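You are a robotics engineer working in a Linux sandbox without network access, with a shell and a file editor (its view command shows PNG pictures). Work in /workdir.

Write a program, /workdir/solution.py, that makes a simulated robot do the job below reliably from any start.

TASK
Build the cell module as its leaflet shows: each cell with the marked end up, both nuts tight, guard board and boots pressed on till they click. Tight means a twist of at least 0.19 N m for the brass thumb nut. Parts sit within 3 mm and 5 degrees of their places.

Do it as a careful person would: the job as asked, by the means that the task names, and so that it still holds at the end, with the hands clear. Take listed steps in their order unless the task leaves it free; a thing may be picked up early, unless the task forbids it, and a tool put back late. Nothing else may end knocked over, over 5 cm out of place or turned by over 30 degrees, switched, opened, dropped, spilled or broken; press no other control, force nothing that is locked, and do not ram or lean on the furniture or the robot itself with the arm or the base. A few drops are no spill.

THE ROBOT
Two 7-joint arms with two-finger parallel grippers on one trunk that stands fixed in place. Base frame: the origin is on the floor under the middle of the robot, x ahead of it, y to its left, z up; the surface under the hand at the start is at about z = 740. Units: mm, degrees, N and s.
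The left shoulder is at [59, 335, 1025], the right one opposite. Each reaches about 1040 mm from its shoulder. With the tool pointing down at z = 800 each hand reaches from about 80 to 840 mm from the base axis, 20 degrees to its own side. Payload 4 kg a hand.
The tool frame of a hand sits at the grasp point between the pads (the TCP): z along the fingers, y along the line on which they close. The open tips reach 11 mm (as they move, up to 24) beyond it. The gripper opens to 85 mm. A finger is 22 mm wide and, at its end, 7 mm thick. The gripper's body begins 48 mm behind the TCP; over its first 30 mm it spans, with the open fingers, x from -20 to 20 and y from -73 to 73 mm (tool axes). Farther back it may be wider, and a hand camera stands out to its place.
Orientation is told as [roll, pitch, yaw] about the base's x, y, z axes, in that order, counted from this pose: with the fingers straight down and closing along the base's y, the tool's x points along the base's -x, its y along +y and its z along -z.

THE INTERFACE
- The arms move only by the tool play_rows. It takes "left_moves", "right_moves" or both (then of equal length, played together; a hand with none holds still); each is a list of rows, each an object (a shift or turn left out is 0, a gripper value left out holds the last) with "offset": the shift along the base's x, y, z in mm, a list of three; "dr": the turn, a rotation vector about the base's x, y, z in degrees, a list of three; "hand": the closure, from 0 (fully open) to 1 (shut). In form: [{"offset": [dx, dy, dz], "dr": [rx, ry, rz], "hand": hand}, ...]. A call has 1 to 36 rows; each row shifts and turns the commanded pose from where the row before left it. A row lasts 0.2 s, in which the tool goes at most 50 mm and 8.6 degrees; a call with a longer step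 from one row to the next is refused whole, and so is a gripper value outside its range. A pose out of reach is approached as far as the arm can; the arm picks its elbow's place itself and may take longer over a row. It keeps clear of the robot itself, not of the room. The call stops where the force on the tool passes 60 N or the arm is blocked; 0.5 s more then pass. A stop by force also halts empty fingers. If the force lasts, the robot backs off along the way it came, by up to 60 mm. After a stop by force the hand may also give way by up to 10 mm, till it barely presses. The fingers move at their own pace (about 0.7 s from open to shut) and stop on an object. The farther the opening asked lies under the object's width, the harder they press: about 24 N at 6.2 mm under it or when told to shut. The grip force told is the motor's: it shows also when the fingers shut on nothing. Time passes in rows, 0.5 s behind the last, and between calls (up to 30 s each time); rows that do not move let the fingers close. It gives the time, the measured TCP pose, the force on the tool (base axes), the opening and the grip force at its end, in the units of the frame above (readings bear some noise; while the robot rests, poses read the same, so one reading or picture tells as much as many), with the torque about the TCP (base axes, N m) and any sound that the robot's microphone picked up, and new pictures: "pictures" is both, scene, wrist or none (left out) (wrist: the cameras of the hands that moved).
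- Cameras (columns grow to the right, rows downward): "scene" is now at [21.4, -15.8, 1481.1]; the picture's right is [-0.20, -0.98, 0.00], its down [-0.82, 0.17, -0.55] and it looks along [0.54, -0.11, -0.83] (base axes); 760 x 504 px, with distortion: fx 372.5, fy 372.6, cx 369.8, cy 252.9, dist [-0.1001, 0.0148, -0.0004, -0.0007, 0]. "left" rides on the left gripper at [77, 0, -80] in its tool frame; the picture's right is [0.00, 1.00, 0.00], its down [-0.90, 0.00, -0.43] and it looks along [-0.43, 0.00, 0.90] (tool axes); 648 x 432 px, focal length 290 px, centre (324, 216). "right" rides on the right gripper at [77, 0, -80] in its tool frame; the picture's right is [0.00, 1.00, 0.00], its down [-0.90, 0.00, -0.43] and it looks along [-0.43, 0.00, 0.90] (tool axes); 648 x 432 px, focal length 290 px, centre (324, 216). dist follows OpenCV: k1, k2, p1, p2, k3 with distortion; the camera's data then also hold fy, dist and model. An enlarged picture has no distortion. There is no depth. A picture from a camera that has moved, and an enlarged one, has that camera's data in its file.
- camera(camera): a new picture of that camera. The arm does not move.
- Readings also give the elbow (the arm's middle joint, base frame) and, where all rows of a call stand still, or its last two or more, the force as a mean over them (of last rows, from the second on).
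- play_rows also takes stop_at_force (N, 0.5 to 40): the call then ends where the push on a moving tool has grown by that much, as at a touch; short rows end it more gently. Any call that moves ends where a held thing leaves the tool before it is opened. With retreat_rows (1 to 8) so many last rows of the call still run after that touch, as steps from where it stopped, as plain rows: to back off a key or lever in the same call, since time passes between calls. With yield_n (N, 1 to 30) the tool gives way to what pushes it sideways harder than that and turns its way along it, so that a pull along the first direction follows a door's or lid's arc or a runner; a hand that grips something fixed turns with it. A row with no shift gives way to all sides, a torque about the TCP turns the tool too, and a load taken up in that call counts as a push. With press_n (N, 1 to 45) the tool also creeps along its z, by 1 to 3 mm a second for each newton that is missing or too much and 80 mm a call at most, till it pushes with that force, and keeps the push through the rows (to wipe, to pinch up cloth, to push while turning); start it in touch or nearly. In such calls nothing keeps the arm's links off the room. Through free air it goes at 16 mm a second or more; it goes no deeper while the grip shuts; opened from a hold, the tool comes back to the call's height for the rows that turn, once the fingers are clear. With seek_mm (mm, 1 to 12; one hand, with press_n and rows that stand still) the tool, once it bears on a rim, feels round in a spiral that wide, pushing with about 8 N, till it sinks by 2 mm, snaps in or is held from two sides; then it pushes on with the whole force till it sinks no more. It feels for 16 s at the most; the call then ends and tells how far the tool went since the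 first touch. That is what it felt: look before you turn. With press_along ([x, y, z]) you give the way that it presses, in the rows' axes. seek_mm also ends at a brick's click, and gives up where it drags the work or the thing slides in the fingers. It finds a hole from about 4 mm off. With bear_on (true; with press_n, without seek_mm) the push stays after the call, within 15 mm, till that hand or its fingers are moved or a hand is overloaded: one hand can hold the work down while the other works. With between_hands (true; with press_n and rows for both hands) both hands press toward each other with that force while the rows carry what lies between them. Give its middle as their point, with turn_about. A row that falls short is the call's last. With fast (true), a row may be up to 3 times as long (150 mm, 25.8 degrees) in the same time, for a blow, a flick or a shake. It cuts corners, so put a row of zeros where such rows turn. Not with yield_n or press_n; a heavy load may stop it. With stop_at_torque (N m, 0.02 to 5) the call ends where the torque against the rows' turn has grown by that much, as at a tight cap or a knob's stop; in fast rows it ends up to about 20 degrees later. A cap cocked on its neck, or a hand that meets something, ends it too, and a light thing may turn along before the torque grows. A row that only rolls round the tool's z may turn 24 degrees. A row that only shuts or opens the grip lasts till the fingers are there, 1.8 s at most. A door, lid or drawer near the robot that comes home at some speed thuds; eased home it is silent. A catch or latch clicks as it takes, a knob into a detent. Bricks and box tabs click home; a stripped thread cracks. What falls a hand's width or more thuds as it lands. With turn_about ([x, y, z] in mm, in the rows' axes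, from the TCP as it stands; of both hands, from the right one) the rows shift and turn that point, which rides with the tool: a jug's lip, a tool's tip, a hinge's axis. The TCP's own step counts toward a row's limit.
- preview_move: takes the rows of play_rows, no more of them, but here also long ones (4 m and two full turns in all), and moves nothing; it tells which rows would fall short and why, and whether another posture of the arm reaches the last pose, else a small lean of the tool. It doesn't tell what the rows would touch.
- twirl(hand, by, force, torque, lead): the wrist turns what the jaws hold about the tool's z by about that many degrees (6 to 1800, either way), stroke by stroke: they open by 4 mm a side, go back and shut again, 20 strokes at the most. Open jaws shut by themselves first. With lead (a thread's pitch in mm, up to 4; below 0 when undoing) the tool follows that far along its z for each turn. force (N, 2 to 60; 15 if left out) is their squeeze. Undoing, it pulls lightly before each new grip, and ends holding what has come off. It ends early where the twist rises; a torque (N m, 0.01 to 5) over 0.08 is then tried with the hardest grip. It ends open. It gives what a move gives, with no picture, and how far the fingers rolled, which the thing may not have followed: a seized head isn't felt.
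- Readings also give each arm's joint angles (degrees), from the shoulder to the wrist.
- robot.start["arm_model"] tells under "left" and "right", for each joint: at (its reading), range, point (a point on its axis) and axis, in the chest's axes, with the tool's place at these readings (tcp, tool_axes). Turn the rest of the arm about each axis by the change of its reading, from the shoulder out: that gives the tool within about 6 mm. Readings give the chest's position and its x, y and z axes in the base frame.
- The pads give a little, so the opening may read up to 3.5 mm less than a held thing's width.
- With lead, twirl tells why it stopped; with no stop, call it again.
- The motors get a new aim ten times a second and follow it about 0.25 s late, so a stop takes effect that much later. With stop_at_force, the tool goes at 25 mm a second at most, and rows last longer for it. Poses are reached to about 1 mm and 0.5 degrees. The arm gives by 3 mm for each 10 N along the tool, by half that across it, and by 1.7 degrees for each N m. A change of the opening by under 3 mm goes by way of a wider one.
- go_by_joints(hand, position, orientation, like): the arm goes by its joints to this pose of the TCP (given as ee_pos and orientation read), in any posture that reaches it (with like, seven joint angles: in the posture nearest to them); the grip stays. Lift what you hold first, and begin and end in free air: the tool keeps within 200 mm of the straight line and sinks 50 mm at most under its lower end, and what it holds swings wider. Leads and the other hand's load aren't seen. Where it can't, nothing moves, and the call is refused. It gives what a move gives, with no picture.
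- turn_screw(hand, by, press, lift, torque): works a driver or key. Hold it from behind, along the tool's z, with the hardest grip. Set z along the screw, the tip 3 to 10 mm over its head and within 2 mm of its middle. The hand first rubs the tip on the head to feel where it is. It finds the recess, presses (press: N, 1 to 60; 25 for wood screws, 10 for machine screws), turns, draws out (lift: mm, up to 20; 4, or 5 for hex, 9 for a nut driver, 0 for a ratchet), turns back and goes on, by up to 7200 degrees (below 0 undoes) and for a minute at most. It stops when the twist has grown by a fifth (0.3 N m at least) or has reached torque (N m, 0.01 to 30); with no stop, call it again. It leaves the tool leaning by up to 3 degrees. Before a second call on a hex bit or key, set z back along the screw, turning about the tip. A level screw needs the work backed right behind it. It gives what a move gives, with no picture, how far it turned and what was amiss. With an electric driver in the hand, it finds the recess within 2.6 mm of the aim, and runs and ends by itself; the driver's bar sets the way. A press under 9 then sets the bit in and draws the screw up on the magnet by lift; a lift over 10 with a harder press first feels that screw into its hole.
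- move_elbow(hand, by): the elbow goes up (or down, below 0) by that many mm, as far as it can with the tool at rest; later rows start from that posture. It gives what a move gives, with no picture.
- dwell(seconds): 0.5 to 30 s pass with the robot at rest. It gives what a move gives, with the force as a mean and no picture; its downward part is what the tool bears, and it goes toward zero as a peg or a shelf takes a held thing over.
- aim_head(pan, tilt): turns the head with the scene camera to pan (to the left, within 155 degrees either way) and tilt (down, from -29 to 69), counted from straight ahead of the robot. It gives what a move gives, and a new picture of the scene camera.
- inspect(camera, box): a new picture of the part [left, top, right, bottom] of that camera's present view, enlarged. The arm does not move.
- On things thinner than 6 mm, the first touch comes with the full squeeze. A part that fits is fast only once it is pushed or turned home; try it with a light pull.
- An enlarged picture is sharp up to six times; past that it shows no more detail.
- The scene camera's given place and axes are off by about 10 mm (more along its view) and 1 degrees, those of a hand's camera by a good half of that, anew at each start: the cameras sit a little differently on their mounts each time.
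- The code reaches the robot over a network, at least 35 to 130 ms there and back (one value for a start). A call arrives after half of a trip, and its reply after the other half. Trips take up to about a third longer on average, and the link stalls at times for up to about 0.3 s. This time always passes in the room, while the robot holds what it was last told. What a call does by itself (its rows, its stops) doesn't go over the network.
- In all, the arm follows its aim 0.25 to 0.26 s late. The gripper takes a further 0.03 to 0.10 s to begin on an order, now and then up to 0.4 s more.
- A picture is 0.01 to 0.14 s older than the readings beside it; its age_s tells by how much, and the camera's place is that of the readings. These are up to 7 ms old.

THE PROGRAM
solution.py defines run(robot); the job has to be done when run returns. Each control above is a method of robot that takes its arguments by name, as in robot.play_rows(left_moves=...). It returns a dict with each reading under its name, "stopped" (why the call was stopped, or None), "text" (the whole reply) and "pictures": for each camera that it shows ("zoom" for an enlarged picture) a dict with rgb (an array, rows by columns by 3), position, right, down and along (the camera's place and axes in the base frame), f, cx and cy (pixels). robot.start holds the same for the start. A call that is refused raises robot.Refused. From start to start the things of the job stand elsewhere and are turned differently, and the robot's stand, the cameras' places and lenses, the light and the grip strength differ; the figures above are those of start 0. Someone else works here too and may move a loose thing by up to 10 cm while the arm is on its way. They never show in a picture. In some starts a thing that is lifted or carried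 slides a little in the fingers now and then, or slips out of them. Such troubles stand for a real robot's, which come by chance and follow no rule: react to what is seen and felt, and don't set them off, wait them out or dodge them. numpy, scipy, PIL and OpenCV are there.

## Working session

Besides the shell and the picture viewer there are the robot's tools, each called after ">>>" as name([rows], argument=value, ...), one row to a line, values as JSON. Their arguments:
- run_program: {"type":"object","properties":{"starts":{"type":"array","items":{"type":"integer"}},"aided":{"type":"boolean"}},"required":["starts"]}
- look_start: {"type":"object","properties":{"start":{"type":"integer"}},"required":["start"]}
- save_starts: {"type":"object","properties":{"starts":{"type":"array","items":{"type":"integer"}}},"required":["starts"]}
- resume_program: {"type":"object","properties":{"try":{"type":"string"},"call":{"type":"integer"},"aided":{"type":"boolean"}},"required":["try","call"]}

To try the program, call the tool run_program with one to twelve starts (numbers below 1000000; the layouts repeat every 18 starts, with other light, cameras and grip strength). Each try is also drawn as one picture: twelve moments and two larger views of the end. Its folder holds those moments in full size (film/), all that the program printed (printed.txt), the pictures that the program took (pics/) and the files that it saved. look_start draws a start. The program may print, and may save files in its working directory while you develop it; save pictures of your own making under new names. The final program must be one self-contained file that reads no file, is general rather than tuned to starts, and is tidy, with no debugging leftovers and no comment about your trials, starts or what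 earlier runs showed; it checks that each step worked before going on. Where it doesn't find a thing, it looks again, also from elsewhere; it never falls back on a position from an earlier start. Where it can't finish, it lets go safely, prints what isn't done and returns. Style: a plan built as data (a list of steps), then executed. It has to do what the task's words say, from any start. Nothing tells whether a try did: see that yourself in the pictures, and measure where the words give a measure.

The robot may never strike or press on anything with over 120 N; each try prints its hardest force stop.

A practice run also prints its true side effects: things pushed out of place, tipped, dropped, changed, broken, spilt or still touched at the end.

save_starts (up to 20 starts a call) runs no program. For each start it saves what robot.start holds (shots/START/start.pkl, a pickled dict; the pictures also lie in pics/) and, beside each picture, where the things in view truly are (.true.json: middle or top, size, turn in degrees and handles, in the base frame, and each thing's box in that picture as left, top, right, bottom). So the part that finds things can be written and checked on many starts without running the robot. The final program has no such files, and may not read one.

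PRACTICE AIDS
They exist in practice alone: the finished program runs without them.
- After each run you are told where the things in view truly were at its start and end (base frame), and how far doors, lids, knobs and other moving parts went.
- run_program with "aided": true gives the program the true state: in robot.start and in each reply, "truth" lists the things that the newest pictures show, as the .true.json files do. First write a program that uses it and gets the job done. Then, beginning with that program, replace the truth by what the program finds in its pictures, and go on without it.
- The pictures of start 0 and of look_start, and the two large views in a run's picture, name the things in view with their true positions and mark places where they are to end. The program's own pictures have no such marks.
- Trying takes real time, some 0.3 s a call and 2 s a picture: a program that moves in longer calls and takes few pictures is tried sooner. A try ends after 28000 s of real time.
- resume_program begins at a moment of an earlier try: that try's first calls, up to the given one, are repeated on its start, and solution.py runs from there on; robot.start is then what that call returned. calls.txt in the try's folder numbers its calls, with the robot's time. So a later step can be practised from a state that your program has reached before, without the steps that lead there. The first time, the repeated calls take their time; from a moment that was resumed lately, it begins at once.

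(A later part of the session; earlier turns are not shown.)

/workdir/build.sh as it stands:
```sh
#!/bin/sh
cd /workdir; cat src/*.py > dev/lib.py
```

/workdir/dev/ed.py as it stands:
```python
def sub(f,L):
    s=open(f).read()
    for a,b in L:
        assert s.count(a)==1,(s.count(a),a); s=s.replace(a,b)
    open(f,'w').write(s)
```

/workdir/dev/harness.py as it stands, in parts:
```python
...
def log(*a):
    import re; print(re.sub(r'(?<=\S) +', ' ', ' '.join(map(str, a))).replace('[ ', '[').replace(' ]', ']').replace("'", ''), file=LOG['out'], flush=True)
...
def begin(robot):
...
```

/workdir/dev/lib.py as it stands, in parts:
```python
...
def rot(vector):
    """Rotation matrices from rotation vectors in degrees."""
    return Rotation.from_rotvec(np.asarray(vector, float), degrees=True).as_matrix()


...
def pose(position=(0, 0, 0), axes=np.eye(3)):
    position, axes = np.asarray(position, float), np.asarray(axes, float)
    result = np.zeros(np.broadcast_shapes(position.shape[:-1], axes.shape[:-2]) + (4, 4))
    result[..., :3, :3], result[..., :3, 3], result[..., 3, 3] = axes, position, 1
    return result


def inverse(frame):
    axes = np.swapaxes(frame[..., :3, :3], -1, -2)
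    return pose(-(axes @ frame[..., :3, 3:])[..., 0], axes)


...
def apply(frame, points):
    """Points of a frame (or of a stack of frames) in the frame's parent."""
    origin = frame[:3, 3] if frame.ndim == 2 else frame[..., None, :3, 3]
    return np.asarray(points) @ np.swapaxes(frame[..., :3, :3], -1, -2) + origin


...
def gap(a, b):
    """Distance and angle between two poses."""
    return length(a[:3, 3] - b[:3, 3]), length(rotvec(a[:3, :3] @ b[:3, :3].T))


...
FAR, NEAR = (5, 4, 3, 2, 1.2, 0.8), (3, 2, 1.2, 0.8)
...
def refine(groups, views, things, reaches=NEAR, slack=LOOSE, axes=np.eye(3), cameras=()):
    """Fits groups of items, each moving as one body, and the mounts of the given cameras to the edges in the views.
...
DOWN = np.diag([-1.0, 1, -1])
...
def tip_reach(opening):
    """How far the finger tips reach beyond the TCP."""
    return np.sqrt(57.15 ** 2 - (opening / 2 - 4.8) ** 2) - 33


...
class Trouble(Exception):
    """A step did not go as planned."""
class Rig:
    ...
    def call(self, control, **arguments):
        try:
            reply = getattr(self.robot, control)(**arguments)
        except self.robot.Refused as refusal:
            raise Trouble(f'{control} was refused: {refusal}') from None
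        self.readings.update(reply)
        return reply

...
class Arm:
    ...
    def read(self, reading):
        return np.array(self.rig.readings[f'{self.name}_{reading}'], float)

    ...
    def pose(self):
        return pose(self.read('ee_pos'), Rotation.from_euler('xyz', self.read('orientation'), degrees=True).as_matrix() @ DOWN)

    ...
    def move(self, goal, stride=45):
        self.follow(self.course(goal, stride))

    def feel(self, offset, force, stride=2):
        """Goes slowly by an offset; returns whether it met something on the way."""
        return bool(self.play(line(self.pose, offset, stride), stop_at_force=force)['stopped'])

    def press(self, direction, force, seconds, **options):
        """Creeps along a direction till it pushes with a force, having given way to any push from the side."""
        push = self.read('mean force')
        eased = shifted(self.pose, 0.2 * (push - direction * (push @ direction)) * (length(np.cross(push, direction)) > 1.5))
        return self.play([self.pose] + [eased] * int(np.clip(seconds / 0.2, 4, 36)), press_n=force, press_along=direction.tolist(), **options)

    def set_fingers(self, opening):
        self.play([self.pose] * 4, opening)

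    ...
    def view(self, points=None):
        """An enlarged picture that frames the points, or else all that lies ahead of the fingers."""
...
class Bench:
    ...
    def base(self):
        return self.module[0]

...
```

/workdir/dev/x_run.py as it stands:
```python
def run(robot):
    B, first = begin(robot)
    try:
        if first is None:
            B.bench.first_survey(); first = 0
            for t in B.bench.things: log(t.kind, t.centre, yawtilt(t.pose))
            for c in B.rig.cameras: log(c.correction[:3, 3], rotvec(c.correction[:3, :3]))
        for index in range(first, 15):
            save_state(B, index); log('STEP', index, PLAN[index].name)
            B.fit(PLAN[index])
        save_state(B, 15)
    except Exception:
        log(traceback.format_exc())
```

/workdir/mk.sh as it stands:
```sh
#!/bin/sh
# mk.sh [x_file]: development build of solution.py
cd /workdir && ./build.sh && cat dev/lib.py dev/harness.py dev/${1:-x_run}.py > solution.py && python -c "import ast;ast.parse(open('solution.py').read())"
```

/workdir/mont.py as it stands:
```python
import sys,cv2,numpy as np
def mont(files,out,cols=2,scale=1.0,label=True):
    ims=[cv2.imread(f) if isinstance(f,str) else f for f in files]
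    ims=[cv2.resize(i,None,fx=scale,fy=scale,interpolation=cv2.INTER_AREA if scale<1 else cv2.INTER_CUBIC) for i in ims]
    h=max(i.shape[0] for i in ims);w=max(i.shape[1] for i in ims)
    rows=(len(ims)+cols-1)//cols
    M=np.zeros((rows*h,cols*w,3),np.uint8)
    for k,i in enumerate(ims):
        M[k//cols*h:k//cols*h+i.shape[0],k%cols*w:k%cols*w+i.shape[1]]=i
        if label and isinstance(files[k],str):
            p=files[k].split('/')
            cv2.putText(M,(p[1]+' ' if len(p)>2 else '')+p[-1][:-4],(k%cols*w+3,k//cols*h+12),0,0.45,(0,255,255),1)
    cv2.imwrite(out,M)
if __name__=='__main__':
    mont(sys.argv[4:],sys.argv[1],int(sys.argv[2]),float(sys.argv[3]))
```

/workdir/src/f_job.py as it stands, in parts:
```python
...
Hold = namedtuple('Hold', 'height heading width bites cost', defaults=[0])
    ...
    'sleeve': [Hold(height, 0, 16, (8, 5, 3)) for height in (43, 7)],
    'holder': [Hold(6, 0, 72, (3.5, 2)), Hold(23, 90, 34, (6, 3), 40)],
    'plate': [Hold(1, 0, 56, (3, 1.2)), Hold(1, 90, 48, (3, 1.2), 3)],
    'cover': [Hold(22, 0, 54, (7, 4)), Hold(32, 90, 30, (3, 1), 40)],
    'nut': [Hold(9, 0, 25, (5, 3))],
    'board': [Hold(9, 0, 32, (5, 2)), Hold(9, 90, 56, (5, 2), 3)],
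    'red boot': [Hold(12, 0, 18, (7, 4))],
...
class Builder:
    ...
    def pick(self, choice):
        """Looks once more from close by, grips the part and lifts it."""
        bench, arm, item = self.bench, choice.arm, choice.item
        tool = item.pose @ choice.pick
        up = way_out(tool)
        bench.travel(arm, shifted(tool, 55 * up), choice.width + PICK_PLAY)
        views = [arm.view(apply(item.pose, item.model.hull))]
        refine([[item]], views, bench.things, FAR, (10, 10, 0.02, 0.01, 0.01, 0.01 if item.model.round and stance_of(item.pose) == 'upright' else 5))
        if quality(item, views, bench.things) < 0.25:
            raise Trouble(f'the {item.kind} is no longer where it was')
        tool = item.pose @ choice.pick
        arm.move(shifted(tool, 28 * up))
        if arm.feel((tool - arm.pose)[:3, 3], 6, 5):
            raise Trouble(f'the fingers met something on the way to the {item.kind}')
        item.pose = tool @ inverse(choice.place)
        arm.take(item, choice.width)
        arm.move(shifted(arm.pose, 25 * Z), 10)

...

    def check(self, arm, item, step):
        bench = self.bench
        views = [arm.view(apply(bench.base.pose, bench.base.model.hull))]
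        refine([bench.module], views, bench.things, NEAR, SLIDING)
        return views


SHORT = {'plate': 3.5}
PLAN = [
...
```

View /workdir/pics/m.png

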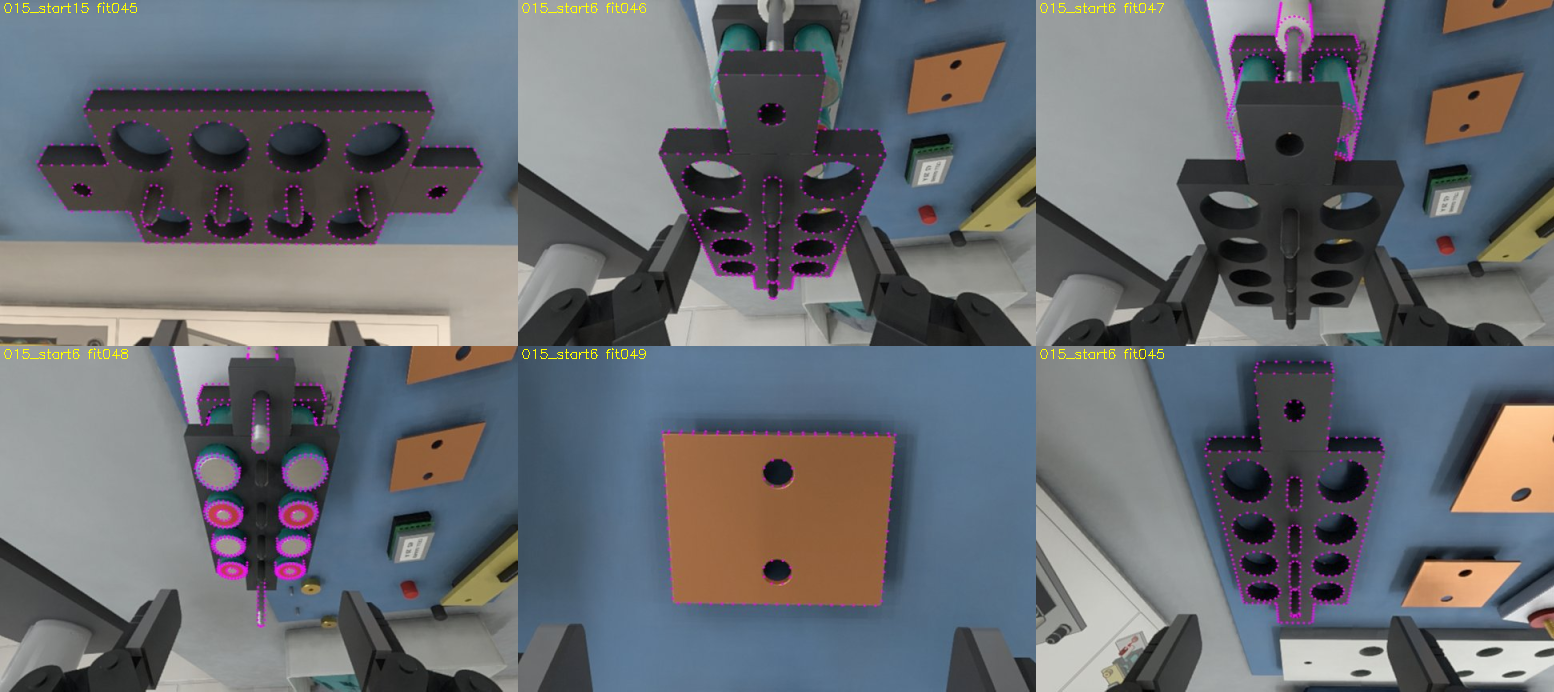

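View /workdir/runs/015_start6/film.png

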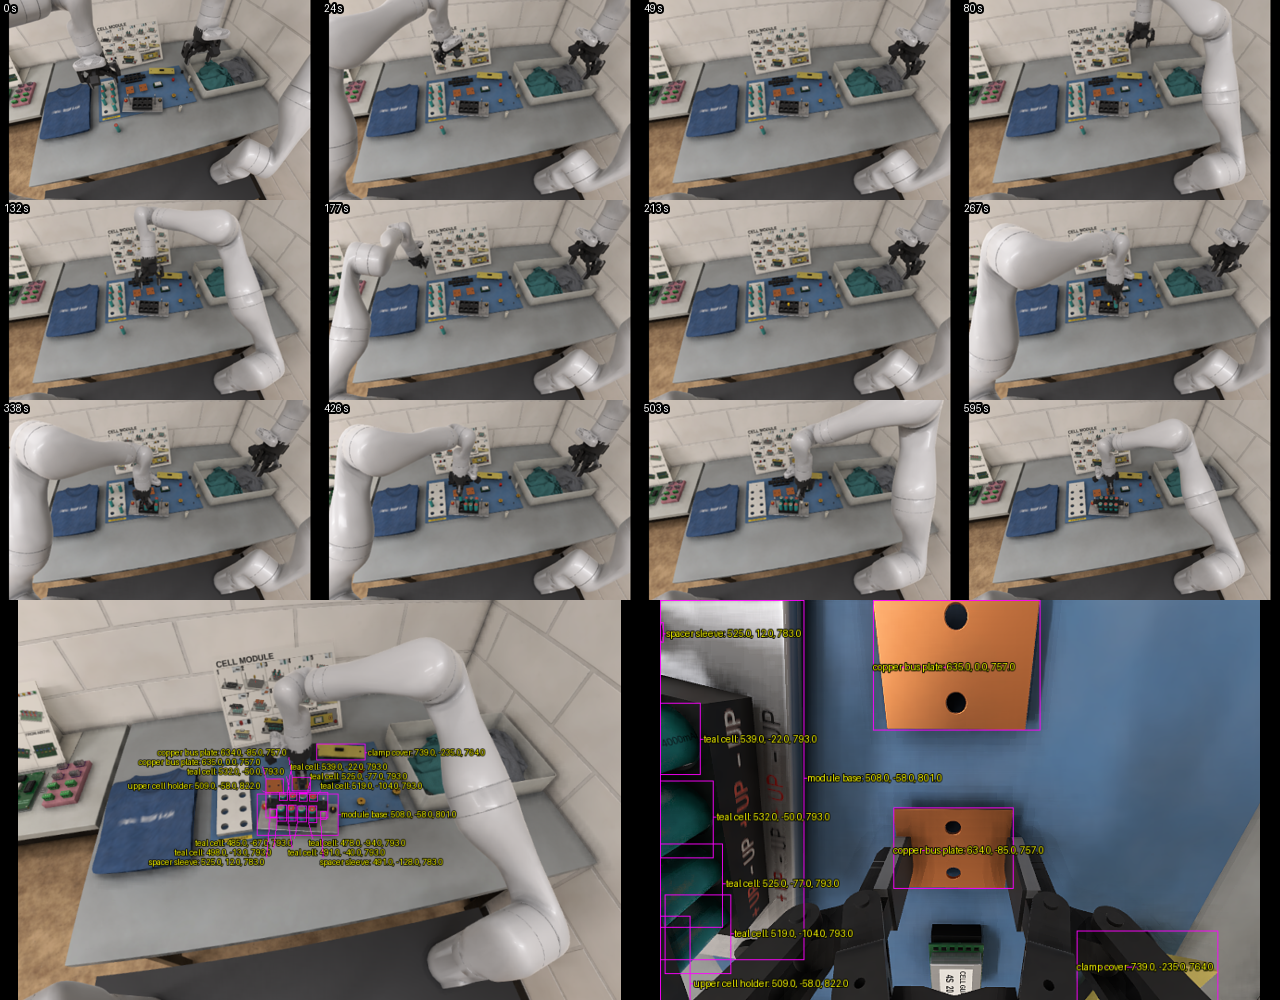

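```bash
cd /workdir && cat > dev/x_tip.py <<'EOF'
def run(robot):
    B,_=begin(robot); a=B.rig.arms[1]
    a.move(pose((380,-330,800),rot(-120*Z)@DOWN))
    for w in (85,72,56,42,21,10,0):
        a.move(pose((380,-330,775),rot(-120*Z)@DOWN)); a.set_fingers(w)
        a.press(-Z,3,2.4); a.press(-Z,3,1)
        print(w,a.opening,a.pose[2,3]-740,round(tip_reach(a.opening),1),a.read('mean force'),a.read('orientation'))
EOF
./mk.sh x_tip; grep -A4 "^sleeve" runs/015_start6/out.txt | tail -5;  sed -n '/^mat/,/STATE 0/p' runs/015_start15/out.txt
```

```text
sleeve [624.97 -390.89 765.08] [0.04 0.19 -23.02]
[3.19 3.52 32.71] [-0.54 0.09 0.84]
[0.58 -7.61 2.84] [0.05 0.39 -0.6]
[1.16 -0.85 -10.94] [-0.42 -0.32 -0.45]
STATE 0 call 59 real 104s cpu 41s
mat [675.15 11.49 750.] [0.12 -0.02 0.03]
bin [675.64 -551.99 782.5] [0.01 0.01 0.07]
shirts [673.57 479.79 755.] [0. -0. 0.53]
leaflet [948.35 -121.83 782.86] [-59.44 0.99 -1.7]
base [575.08 10.32 801.78] [0.02 0.05 -89.97]
cover [787.12 -149.45 763.72] [-0.53 0.11 90.03]
holder [787.05 65.48 760.25] [0.08 0.18 89.97]
cell [591.82 156.61 780.82] [-0.01 -0.56 42.16]
cell [362.69 204.6 774.45] [0.25 -0.63 -26.98]
cell [719.26 201.18 780.08] [1.13 1.27 164.23]
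cell [718.14 255.95 780.48] [-0.87 0.54 -42.74]
cell [665.87 201.02 780.72] [-0.23 -0.89 143.01]
cell [559.62 199.82 780.35] [-0.37 -0.8 -46.55]
cell [612.46 256.03 780.64] [-0.46 0.65 -125.23]
cell [665.14 255.37 780.64] [0.74 0.19 98.41]
plate [684.95 15.38 757.02] [-0.1 0.06 89.94]
plate [684.96 100.29 757.02] [0.12 -0.35 90.17]
board [685.47 -81.59 758.79] [-2.73 0.13 90.27]
sensor [828.56 202.41 769.8] [-2.58 -0.51 -84.77]
nut [555.34 -260.96 752.53] [-0.01 1.57 -14.4]
nut [613.25 -147.87 752.57] [-1.16 1.57 -20.19]
red boot [703.3 -196.61 756.66] [-1.12 2.49 -101.74]
black boot [673.24 -131.68 754.73] [-0.51 0.7 -99.36]
sleeve [596.16 -221.73 770.92] [-0.14 0.12 22.98]
sleeve [492.86 -203.84 764.87] [-0. 0.28 -74.95]
[-0.87 1.1 3.25] [0.72 0.01 0.67]
[1.27 -1.7 14.57] [-0.16 -0.32 -0.38]
[-4.04 -2.33 -3.05] [0.04 -0.2 -0.3]
STATE 0 call 59 real 105s cpu 46s
```

>>> run_program(starts=[15], aided=true)

```text
start 15: the program ran to its end; ended at 53 s after 29 calls; force stops 0; side effects: none; picture: runs/016_start15/film.png
truly, at the start (base frame, mm): module base middle [575.0, 10.0, 801.0], turned -90.0 degrees; temperature sensor middle [829.0, 202.0, 769.0], turned -163.0 degrees; teal cell middle [363.0, 204.0, 775.0], turned 114.0 degrees; teal cell middle [666.0, 200.0, 781.0], turned 137.0 degrees; teal cell middle [560.0, 200.0, 781.0], turned -176.0 degrees; teal cell middle [719.0, 255.0, 781.0], turned -129.0 degrees; teal cell middle [592.0, 156.0, 781.0], turned -3.0 degrees; teal cell middle [666.0, 255.0, 781.0], turned -35.0 degrees; teal cell middle [613.0, 255.0, 781.0], turned 12.0 degrees; teal cell middle [719.0, 200.0, 781.0], turned 59.0 degrees; spacer sleeve middle [596.0, -222.0, 771.0], turned 21.0 degrees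; spacer sleeve middle [493.0, -204.0, 765.0], turned 36.0 degrees; upper cell holder middle [787.0, 65.0, 760.0], turned -90.0 degrees; copper bus plate middle [685.0, 100.0, 757.0], turned -90.0 degrees; copper bus plate middle [685.0, 15.0, 757.0], turned -90.0 degrees; clamp cover middle [787.0, -150.0, 764.0], turned -90.0 degrees
truly, at the end (base frame, mm): module base middle [575.0, 10.0, 801.0], turned -90.0 degrees; temperature sensor middle [829.0, 202.0, 769.0], turned -163.0 degrees; teal cell middle [363.0, 204.0, 775.0], turned 114.0 degrees; teal cell middle [666.0, 200.0, 781.0], turned 137.0 degrees; teal cell middle [560.0, 200.0, 781.0], turned -176.0 degrees; teal cell middle [719.0, 255.0, 781.0], turned -129.0 degrees; teal cell middle [592.0, 156.0, 781.0], turned -3.0 degrees; teal cell middle [666.0, 255.0, 781.0], turned -35.0 degrees; teal cell middle [613.0, 255.0, 781.0], turned 12.0 degrees; teal cell middle [719.0, 200.0, 781.0], turned 59.0 degrees; spacer sleeve middle [596.0, -222.0, 771.0], turned 21.0 degrees; spacer sleeve middle [493.0, -204.0, 765.0], turned 36.0 degrees; upper cell holder middle [787.0, 65.0, 760.0], turned -90.0 degrees; copper bus plate middle [685.0, 100.0, 757.0], turned -90.0 degrees; copper bus plate middle [685.0, 15.0, 757.0], turned -90.0 degrees; clamp cover middle [787.0, -150.0, 764.0], turned -90.0 degrees
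85 85.1 18.100000000000023 9.9 [0.21 0.24 0.18] [   0.2   -0.2 -120. ]
72 72.2 17.899999999999977 14.8 [-0.17 -0.14  0.28] [  -0.1    0.2 -120. ]
56 56.5 19.700000000000045 19.1 [-0.06 -0.33  1.55] [   0.    -0.2 -120. ]
42 42.2 22.100000000000023 21.8 [-0.01 -0.06  3.21] [   0.    0. -120.]
21 21.3 24.0 23.8 [-0.57 -0.29  3.03] [   0.    0. -120.]
10 9.8 24.200000000000045 24.1 [-0.41 -0.09  3.05] [   0.    0. -120.]
0 0.0 23.799999999999955 23.9 [-0.49 -0.3   3.27] [   0.    0. -120.]
```

```bash
cd /workdir && cat > solution.py <<'EOF'
def run(robot):
    def show(r): print([v for k,v in r.items() if k.startswith('right_') and 'joint' not in k and 'elbow' not in k and 'ft_' not in k], r['stopped'])
    show(robot.start)
    for w in (62,58,54,50):
        show(robot.play_rows(right_moves=[{'hand':1-w/85}]*3))
        robot.inspect(camera='right',box=[164,210,484,423])
    show(robot.play_rows(right_moves=[{'hand':1-66/85}]*3))
    show(robot.play_rows(right_moves=[{'offset':[0,0,-3]},{},{}]))
    show(robot.play_rows(right_moves=[{'hand':1-47/85}]*3))
    robot.inspect(camera='right',box=[164,210,484,423])
    show(robot.play_rows(right_moves=[{'offset':[0,0,10]}]*3+[{},{}]))
    robot.inspect(camera='right',box=[164,210,484,423])
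EOF
```

```text
(no output)
```

>>> resume_program(try="015_start6", call=288)

```text
start 6: the program ran to its end; ended at 606 s after 14 calls; force stops 0; side effects: cm bus1 is still touched; picture: runs/017_start6/film.png
truly, at the start (base frame, mm): module base middle [508.0, -58.0, 801.0], turned 76.0 degrees; temperature sensor middle [834.0, 201.0, 763.0], turned -95.0 degrees; teal cell middle [384.0, 97.0, 775.0], turned -73.0 degrees; teal cell middle [616.0, 100.0, 781.0], turned 137.0 degrees; teal cell middle [510.0, 100.0, 781.0], turned -176.0 degrees; teal cell middle [669.0, 155.0, 781.0], turned -129.0 degrees; teal cell middle [563.0, 100.0, 781.0], turned -82.0 degrees; teal cell middle [616.0, 155.0, 781.0], turned -35.0 degrees; teal cell middle [563.0, 155.0, 781.0], turned 12.0 degrees; teal cell middle [669.0, 100.0, 781.0], turned 59.0 degrees; spacer sleeve middle [625.0, -391.0, 765.0], turned 32.0 degrees; spacer sleeve middle [423.0, -256.0, 765.0], turned -1.0 degrees; upper cell holder middle [737.0, -35.0, 760.0], turned -90.0 degrees; copper bus plate middle [635.0, 0.0, 757.0], turned -90.0 degrees; copper bus plate middle [635.0, -85.0, 757.0], turned -90.0 degrees; clamp cover middle [739.0, -235.0, 764.0], turned 76.0 degrees
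truly, at the end (base frame, mm): module base middle [508.0, -58.0, 801.0], turned 76.0 degrees; temperature sensor middle [508.0, -58.0, 781.0], turned 166.0 degrees; teal cell middle [519.0, -104.0, 793.0], turned -19.0 degrees; teal cell middle [478.0, -94.0, 793.0], turned 130.0 degrees; teal cell middle [525.0, -77.0, 793.0], turned 174.0 degrees; teal cell middle [485.0, -67.0, 793.0], turned 87.0 degrees; teal cell middle [532.0, -50.0, 793.0], turned -171.0 degrees; teal cell middle [491.0, -40.0, 793.0], turned 46.0 degrees; teal cell middle [498.0, -13.0, 793.0], turned 67.0 degrees; teal cell middle [539.0, -22.0, 793.0], turned -90.0 degrees; spacer sleeve middle [491.0, -128.0, 783.0], turned 179.0 degrees; spacer sleeve middle [525.0, 12.0, 783.0], turned 32.0 degrees; upper cell holder middle [509.0, -58.0, 822.0], turned 76.0 degrees; copper bus plate middle [635.0, 0.0, 757.0], turned -90.0 degrees; copper bus plate middle [635.0, -85.0, 785.0], turned -90.0 degrees; clamp cover middle [739.0, -235.0, 764.0], turned 76.0 degrees
[[635.0, -85.0, 775.5], [0.2, -0.3, -89.9], 66.4, 0.1] None
[[635.0, -84.9, 775.8], [0.2, -0.3, -89.9], [-0.08, -0.04, -0.11], 62.4, 0.1] None
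[[635.0, -84.9, 775.8], [0.2, -0.3, -89.9], [-0.03, -0.06, -0.17], 58.4, 0.1] None
[[635.9, -84.6, 778.0], [0.3, -0.2, -89.9], [0.89, 0.02, 2.01], 52.7, 0.5] None
[[636.1, -84.8, 779.1], [0.4, -0.2, -89.9], [0.79, -0.25, 3.84], 48.8, 0.5] None
[[635.7, -85.0, 779.1], [0.2, -0.3, -89.9], [-0.14, -0.14, 0.51], 66.2, 0.1] None
[[635.7, -84.8, 772.7], [0.2, -0.3, -89.9], [0.27, -0.01, -0.17], 66.2, 0.1] None
[[635.8, -84.9, 773.0], [0.3, -0.3, -89.9], [-0.19, -0.01, 0.33], 56.2, 36.0] None
[[635.5, -85.3, 802.4], [0.2, -0.3, -89.9], [-0.17, -0.25, -0.19], 56.2, 36.5] None
```

```bash
cd /workdir; python mont.py pics/m.png 3 0.7 runs/017_start6/pics/*zoom.png
```

```text
(no output)
```

View /workdir/pics/m.png

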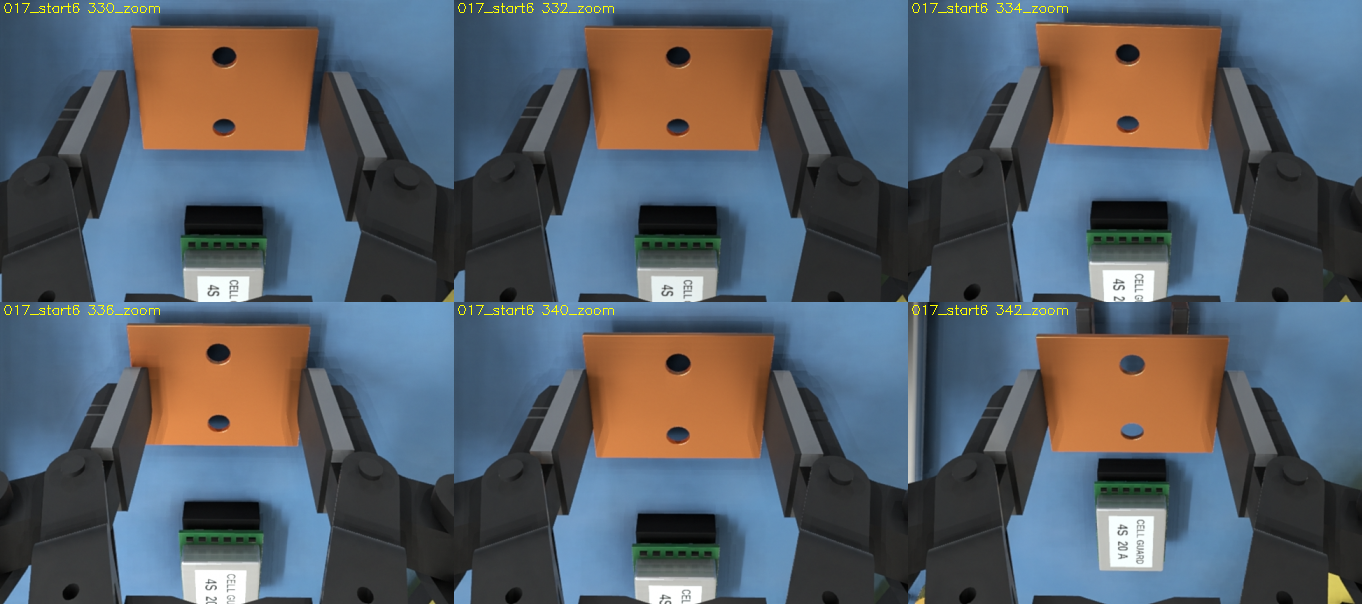

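```bash
cd /workdir
python - <<'EOF'
import sys; sys.path.insert(0,'dev')
from ed import sub
sub('src/f_job.py',[("""        if arm.feel((tool - arm.pose)[:3, 3], 6, 5):
            raise Trouble(f'the fingers met something on the way to the {item.kind}')
""","""        for _ in range(4):
            if gap(tool, arm.pose)[0] > 0.8 and arm.feel((tool - arm.pose)[:3, 3], 6, 5):
                break
        if gap(tool, arm.pose)[0] > 3:
            raise Trouble(f'the fingers met something on the way to the {item.kind}')
"""),
("[Hold(6, 0, 72, (3.5, 2)), Hold(23, 90, 34, (6, 3), 40)]","[Hold(6, 0, 72, (4, 2.5))]"),
("[Hold(1, 0, 56, (3, 1.2)), Hold(1, 90, 48, (3, 1.2), 3)]","[Hold(1, 0, 56, (5,)), Hold(1, 90, 48, (5,), 3)]"),
("SHORT = {'plate': 3.5}","SHORT = {'plate': 5.5}"),
("(5, 2)), Hold(9, 90, 56, (5, 2), 3)]","(6, 4)), Hold(9, 90, 56, (6, 4), 3)]"),
("Hold(9, 0, 25, (5, 3))","Hold(9, 0, 25, (6, 3))"),
("    def check(self",'''    def screw_on(self, arm, step):
        down = -self.bench.base.pose[:3, 2]
        arm.press(down, 5, 1.6)
        item = arm.load
        for _ in range(12):
            reply = self.rig.call('twirl', hand=arm.name, by=540, torque=0.26, lead=1.0)
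            log(reply['text'] if reply['stopped'] or _ == 0 else '', arm.pose[:3, 3])
            views = [arm.view(apply(item.pose, item.model.hull))]
            refine([[item]], views, self.bench.things, FAR, (0.05, 0.05, 10, 0.01, 0.01, 0.01))
            log((inverse(self.bench.base.pose) @ item.pose)[:3, 3])
            if reply['stopped']:
                break
        arm.load = None
        self.rig.call('dwell', seconds=0.5)

    def press_on(self, arm, step):
        down = -self.bench.base.pose[:3, 2]
        arm.press(down, 8, 0.8)
        for force in (8, 12, 16, 20, 26, 32):
            if 'click' in arm.press(down, force, 0.8)['text']:
                break

    def check(self''')])
EOF
sed -i 's/range(first, 15)/range(first, len(PLAN))/; s/save_state(B, 15)/B.bench.park()/' dev/x_run.py; ./mk.sh
```

```text
(no output)
```

>>> run_program(starts=[6,1,2,8], aided=true)

```text
start 6: the program ran to its end; ended at 684 s after 355 calls; force stops 0; side effects: none; picture: runs/018_start6/film.png
truly, at the start (base frame, mm): module base middle [508.0, -58.0, 801.0], turned 76.0 degrees; temperature sensor middle [834.0, 201.0, 763.0], turned -95.0 degrees; teal cell middle [384.0, 97.0, 775.0], turned -73.0 degrees; teal cell middle [616.0, 100.0, 781.0], turned 137.0 degrees; teal cell middle [510.0, 100.0, 781.0], turned -176.0 degrees; teal cell middle [669.0, 155.0, 781.0], turned -129.0 degrees; teal cell middle [563.0, 100.0, 781.0], turned -82.0 degrees; teal cell middle [616.0, 155.0, 781.0], turned -35.0 degrees; teal cell middle [563.0, 155.0, 781.0], turned 12.0 degrees; teal cell middle [669.0, 100.0, 781.0], turned 59.0 degrees; spacer sleeve middle [625.0, -391.0, 765.0], turned 32.0 degrees; spacer sleeve middle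 [423.0, -256.0, 765.0], turned -1.0 degrees; upper cell holder middle [737.0, -35.0, 760.0], turned -90.0 degrees; copper bus plate middle [635.0, 0.0, 757.0], turned -90.0 degrees; copper bus plate middle [635.0, -85.0, 757.0], turned -90.0 degrees; clamp cover middle [739.0, -235.0, 764.0], turned 76.0 degrees
truly, at the end (base frame, mm): module base middle [508.0, -58.0, 801.0], turned 76.0 degrees; temperature sensor middle [509.0, -58.0, 781.0], turned 161.0 degrees; teal cell middle [519.0, -104.0, 793.0], turned -55.0 degrees; teal cell middle [478.0, -94.0, 793.0], turned 129.0 degrees; teal cell middle [485.0, -67.0, 793.0], turned 156.0 degrees; teal cell middle [526.0, -77.0, 793.0], turned 68.0 degrees; teal cell middle [532.0, -49.0, 793.0], turned -150.0 degrees; teal cell middle [491.0, -40.0, 793.0], turned -92.0 degrees; teal cell middle [538.0, -22.0, 793.0], turned 60.0 degrees; teal cell middle [498.0, -12.0, 793.0], turned 105.0 degrees; spacer sleeve middle [491.0, -127.0, 783.0], turned 11.0 degrees; spacer sleeve middle [526.0, 12.0, 783.0], turned 55.0 degrees; upper cell holder middle [509.0, -58.0, 822.0], turned 76.0 degrees; copper bus plate middle [502.0, -85.0, 829.0], turned -104.0 degrees; copper bus plate middle [516.0, -31.0, 829.0], turned -104.0 degrees; clamp cover middle [508.0, -57.0, 838.0], turned -104.0 degrees

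start 1: the program ran to its end; ended at 578 s after 288 calls; force stops 0; side effects: none; picture: runs/018_start1/film.png
truly, at the start (base frame, mm): module base middle [462.0, -115.0, 798.0], turned 91.0 degrees; temperature sensor middle [713.0, 142.0, 769.0], turned -164.0 degrees; teal cell middle [349.0, 226.0, 775.0], turned 126.0 degrees; teal cell middle [631.0, 123.0, 781.0], turned 83.0 degrees; teal cell middle [559.0, 190.0, 781.0], turned -177.0 degrees; teal cell middle [718.0, 244.0, 781.0], turned -130.0 degrees; teal cell middle [612.0, 190.0, 781.0], turned -83.0 degrees; teal cell middle [665.0, 244.0, 781.0], turned -36.0 degrees; teal cell middle [612.0, 245.0, 781.0], turned 11.0 degrees; teal cell middle [718.0, 189.0, 781.0], turned 58.0 degrees; spacer sleeve middle [599.0, -129.0, 771.0], turned -15.0 degrees; spacer sleeve middle [654.0, -228.0, 771.0], turned 176.0 degrees; upper cell holder middle [784.0, 53.0, 760.0], turned -91.0 degrees; copper bus plate middle [683.0, 89.0, 757.0], turned -91.0 degrees; copper bus plate middle [682.0, 4.0, 757.0], turned -91.0 degrees; clamp cover middle [748.0, -164.0, 764.0], turned 83.0 degrees
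truly, at the end (base frame, mm): module base middle [462.0, -116.0, 798.0], turned 91.0 degrees; temperature sensor middle [463.0, -116.0, 778.0], turned 94.0 degrees; teal cell middle [442.0, -102.0, 789.0], turned -177.0 degrees; teal cell middle [484.0, -157.0, 792.0], turned -145.0 degrees; teal cell middle [484.0, -130.0, 792.0], turned 18.0 degrees; teal cell middle [483.0, -73.0, 792.0], turned 121.0 degrees; teal cell middle [443.0, -159.0, 789.0], turned -128.0 degrees; teal cell middle [483.0, -102.0, 792.0], turned 0.0 degrees; teal cell middle [442.0, -131.0, 789.0], turned -143.0 degrees; teal cell middle [441.0, -75.0, 789.0], turned 70.0 degrees; spacer sleeve middle [465.0, -187.0, 780.0], turned -2.0 degrees; spacer sleeve middle [462.0, -44.0, 780.0], turned -146.0 degrees; upper cell holder middle [784.0, 53.0, 760.0], turned -91.0 degrees; copper bus plate middle [683.0, 89.0, 757.0], turned -91.0 degrees; copper bus plate middle [682.0, 4.0, 757.0], turned -91.0 degrees; clamp cover middle [748.0, -164.0, 764.0], turned 83.0 degrees

start 2: the program ran to its end; ended at 1129 s after 432 calls; force stops 0; side effects: none; picture: runs/018_start2/film.png
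truly, at the start (base frame, mm): module base middle [393.0, 67.0, 798.0], turned -103.0 degrees; temperature sensor middle [503.0, 7.0, 769.0], turned 52.0 degrees; teal cell middle [445.0, 255.0, 775.0], turned 65.0 degrees; teal cell middle [616.0, 200.0, 781.0], turned 137.0 degrees; teal cell middle [510.0, 200.0, 781.0], turned -176.0 degrees; teal cell middle [669.0, 255.0, 781.0], turned -129.0 degrees; teal cell middle [589.0, -49.0, 781.0], turned -94.0 degrees; teal cell middle [616.0, 255.0, 781.0], turned -35.0 degrees; teal cell middle [563.0, 255.0, 781.0], turned 12.0 degrees; teal cell middle [669.0, 200.0, 781.0], turned 59.0 degrees; spacer sleeve middle [496.0, -37.0, 771.0], turned 33.0 degrees; spacer sleeve middle [571.0, 5.0, 771.0], turned -90.0 degrees; upper cell holder middle [737.0, 65.0, 760.0], turned -90.0 degrees; copper bus plate middle [635.0, 100.0, 757.0], turned -90.0 degrees; copper bus plate middle [635.0, 15.0, 757.0], turned -90.0 degrees; clamp cover middle [736.0, -164.0, 764.0], turned -111.0 degrees
truly, at the end (base frame, mm): module base middle [392.0, 67.0, 798.0], turned -103.0 degrees; temperature sensor middle [393.0, 67.0, 778.0], turned -173.0 degrees; teal cell middle [409.0, 49.0, 791.0], turned 47.0 degrees; teal cell middle [422.0, 103.0, 791.0], turned -158.0 degrees; teal cell middle [415.0, 76.0, 791.0], turned 173.0 degrees; teal cell middle [375.0, 86.0, 789.0], turned 107.0 degrees; teal cell middle [368.0, 59.0, 789.0], turned -101.0 degrees; teal cell middle [381.0, 113.0, 789.0], turned -118.0 degrees; teal cell middle [362.0, 32.0, 789.0], turned -16.0 degrees; teal cell middle [403.0, 21.0, 790.0], turned 75.0 degrees; spacer sleeve middle [376.0, -3.0, 779.0], turned -73.0 degrees; spacer sleeve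 middle [409.0, 138.0, 781.0], turned -172.0 degrees; upper cell holder middle [390.0, 67.0, 819.0], turned 77.0 degrees; copper bus plate middle [383.0, 39.0, 826.0], turned -103.0 degrees; copper bus plate middle [396.0, 94.0, 826.0], turned -104.0 degrees; clamp cover middle [390.0, 68.0, 834.0], turned -104.0 degrees

start 8: the program ran to its end; ended at 470 s after 223 calls; force stops 0; side effects: none; picture: runs/018_start8/film.png
truly, at the start (base frame, mm): module base middle [472.0, -75.0, 798.0], turned 1.0 degrees; temperature sensor middle [491.0, 50.0, 763.0], turned 147.0 degrees; teal cell middle [445.0, 194.0, 775.0], turned 72.0 degrees; teal cell middle [690.0, 156.0, 781.0], turned 86.0 degrees; teal cell middle [560.0, 200.0, 781.0], turned -176.0 degrees; teal cell middle [719.0, 255.0, 781.0], turned -129.0 degrees; teal cell middle [616.0, 153.0, 781.0], turned -135.0 degrees; teal cell middle [666.0, 255.0, 781.0], turned -35.0 degrees; teal cell middle [613.0, 255.0, 781.0], turned 12.0 degrees; teal cell middle [719.0, 200.0, 781.0], turned 59.0 degrees; spacer sleeve middle [836.0, -126.0, 771.0], turned 96.0 degrees; spacer sleeve middle [668.0, -265.0, 771.0], turned 120.0 degrees; upper cell holder middle [787.0, 65.0, 760.0], turned -90.0 degrees; copper bus plate middle [685.0, 100.0, 757.0], turned -90.0 degrees; copper bus plate middle [685.0, 15.0, 757.0], turned -90.0 degrees; clamp cover middle [787.0, -150.0, 764.0], turned -90.0 degrees
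truly, at the end (base frame, mm): module base middle [472.0, -75.0, 798.0], turned 1.0 degrees; temperature sensor middle [473.0, -75.0, 778.0], turned 0.0 degrees; teal cell middle [486.0, -54.0, 791.0], turned 102.0 degrees; teal cell middle [487.0, -95.0, 791.0], turned 50.0 degrees; teal cell middle [459.0, -97.0, 790.0], turned -69.0 degrees; teal cell middle [515.0, -95.0, 791.0], turned -155.0 degrees; teal cell middle [430.0, -55.0, 789.0], turned -122.0 degrees; teal cell middle [431.0, -97.0, 789.0], turned -63.0 degrees; teal cell middle [459.0, -55.0, 790.0], turned -119.0 degrees; teal cell middle [718.0, 163.0, 765.0], turned -24.0 degrees; spacer sleeve middle [836.0, -126.0, 771.0], turned 96.0 degrees; spacer sleeve middle [668.0, -265.0, 771.0], turned 120.0 degrees; upper cell holder middle [787.0, 65.0, 760.0], turned -90.0 degrees; copper bus plate middle [685.0, 100.0, 757.0], turned -90.0 degrees; copper bus plate middle [685.0, 15.0, 757.0], turned -90.0 degrees; clamp cover middle [787.0, -150.0, 764.0], turned -90.0 degrees
```

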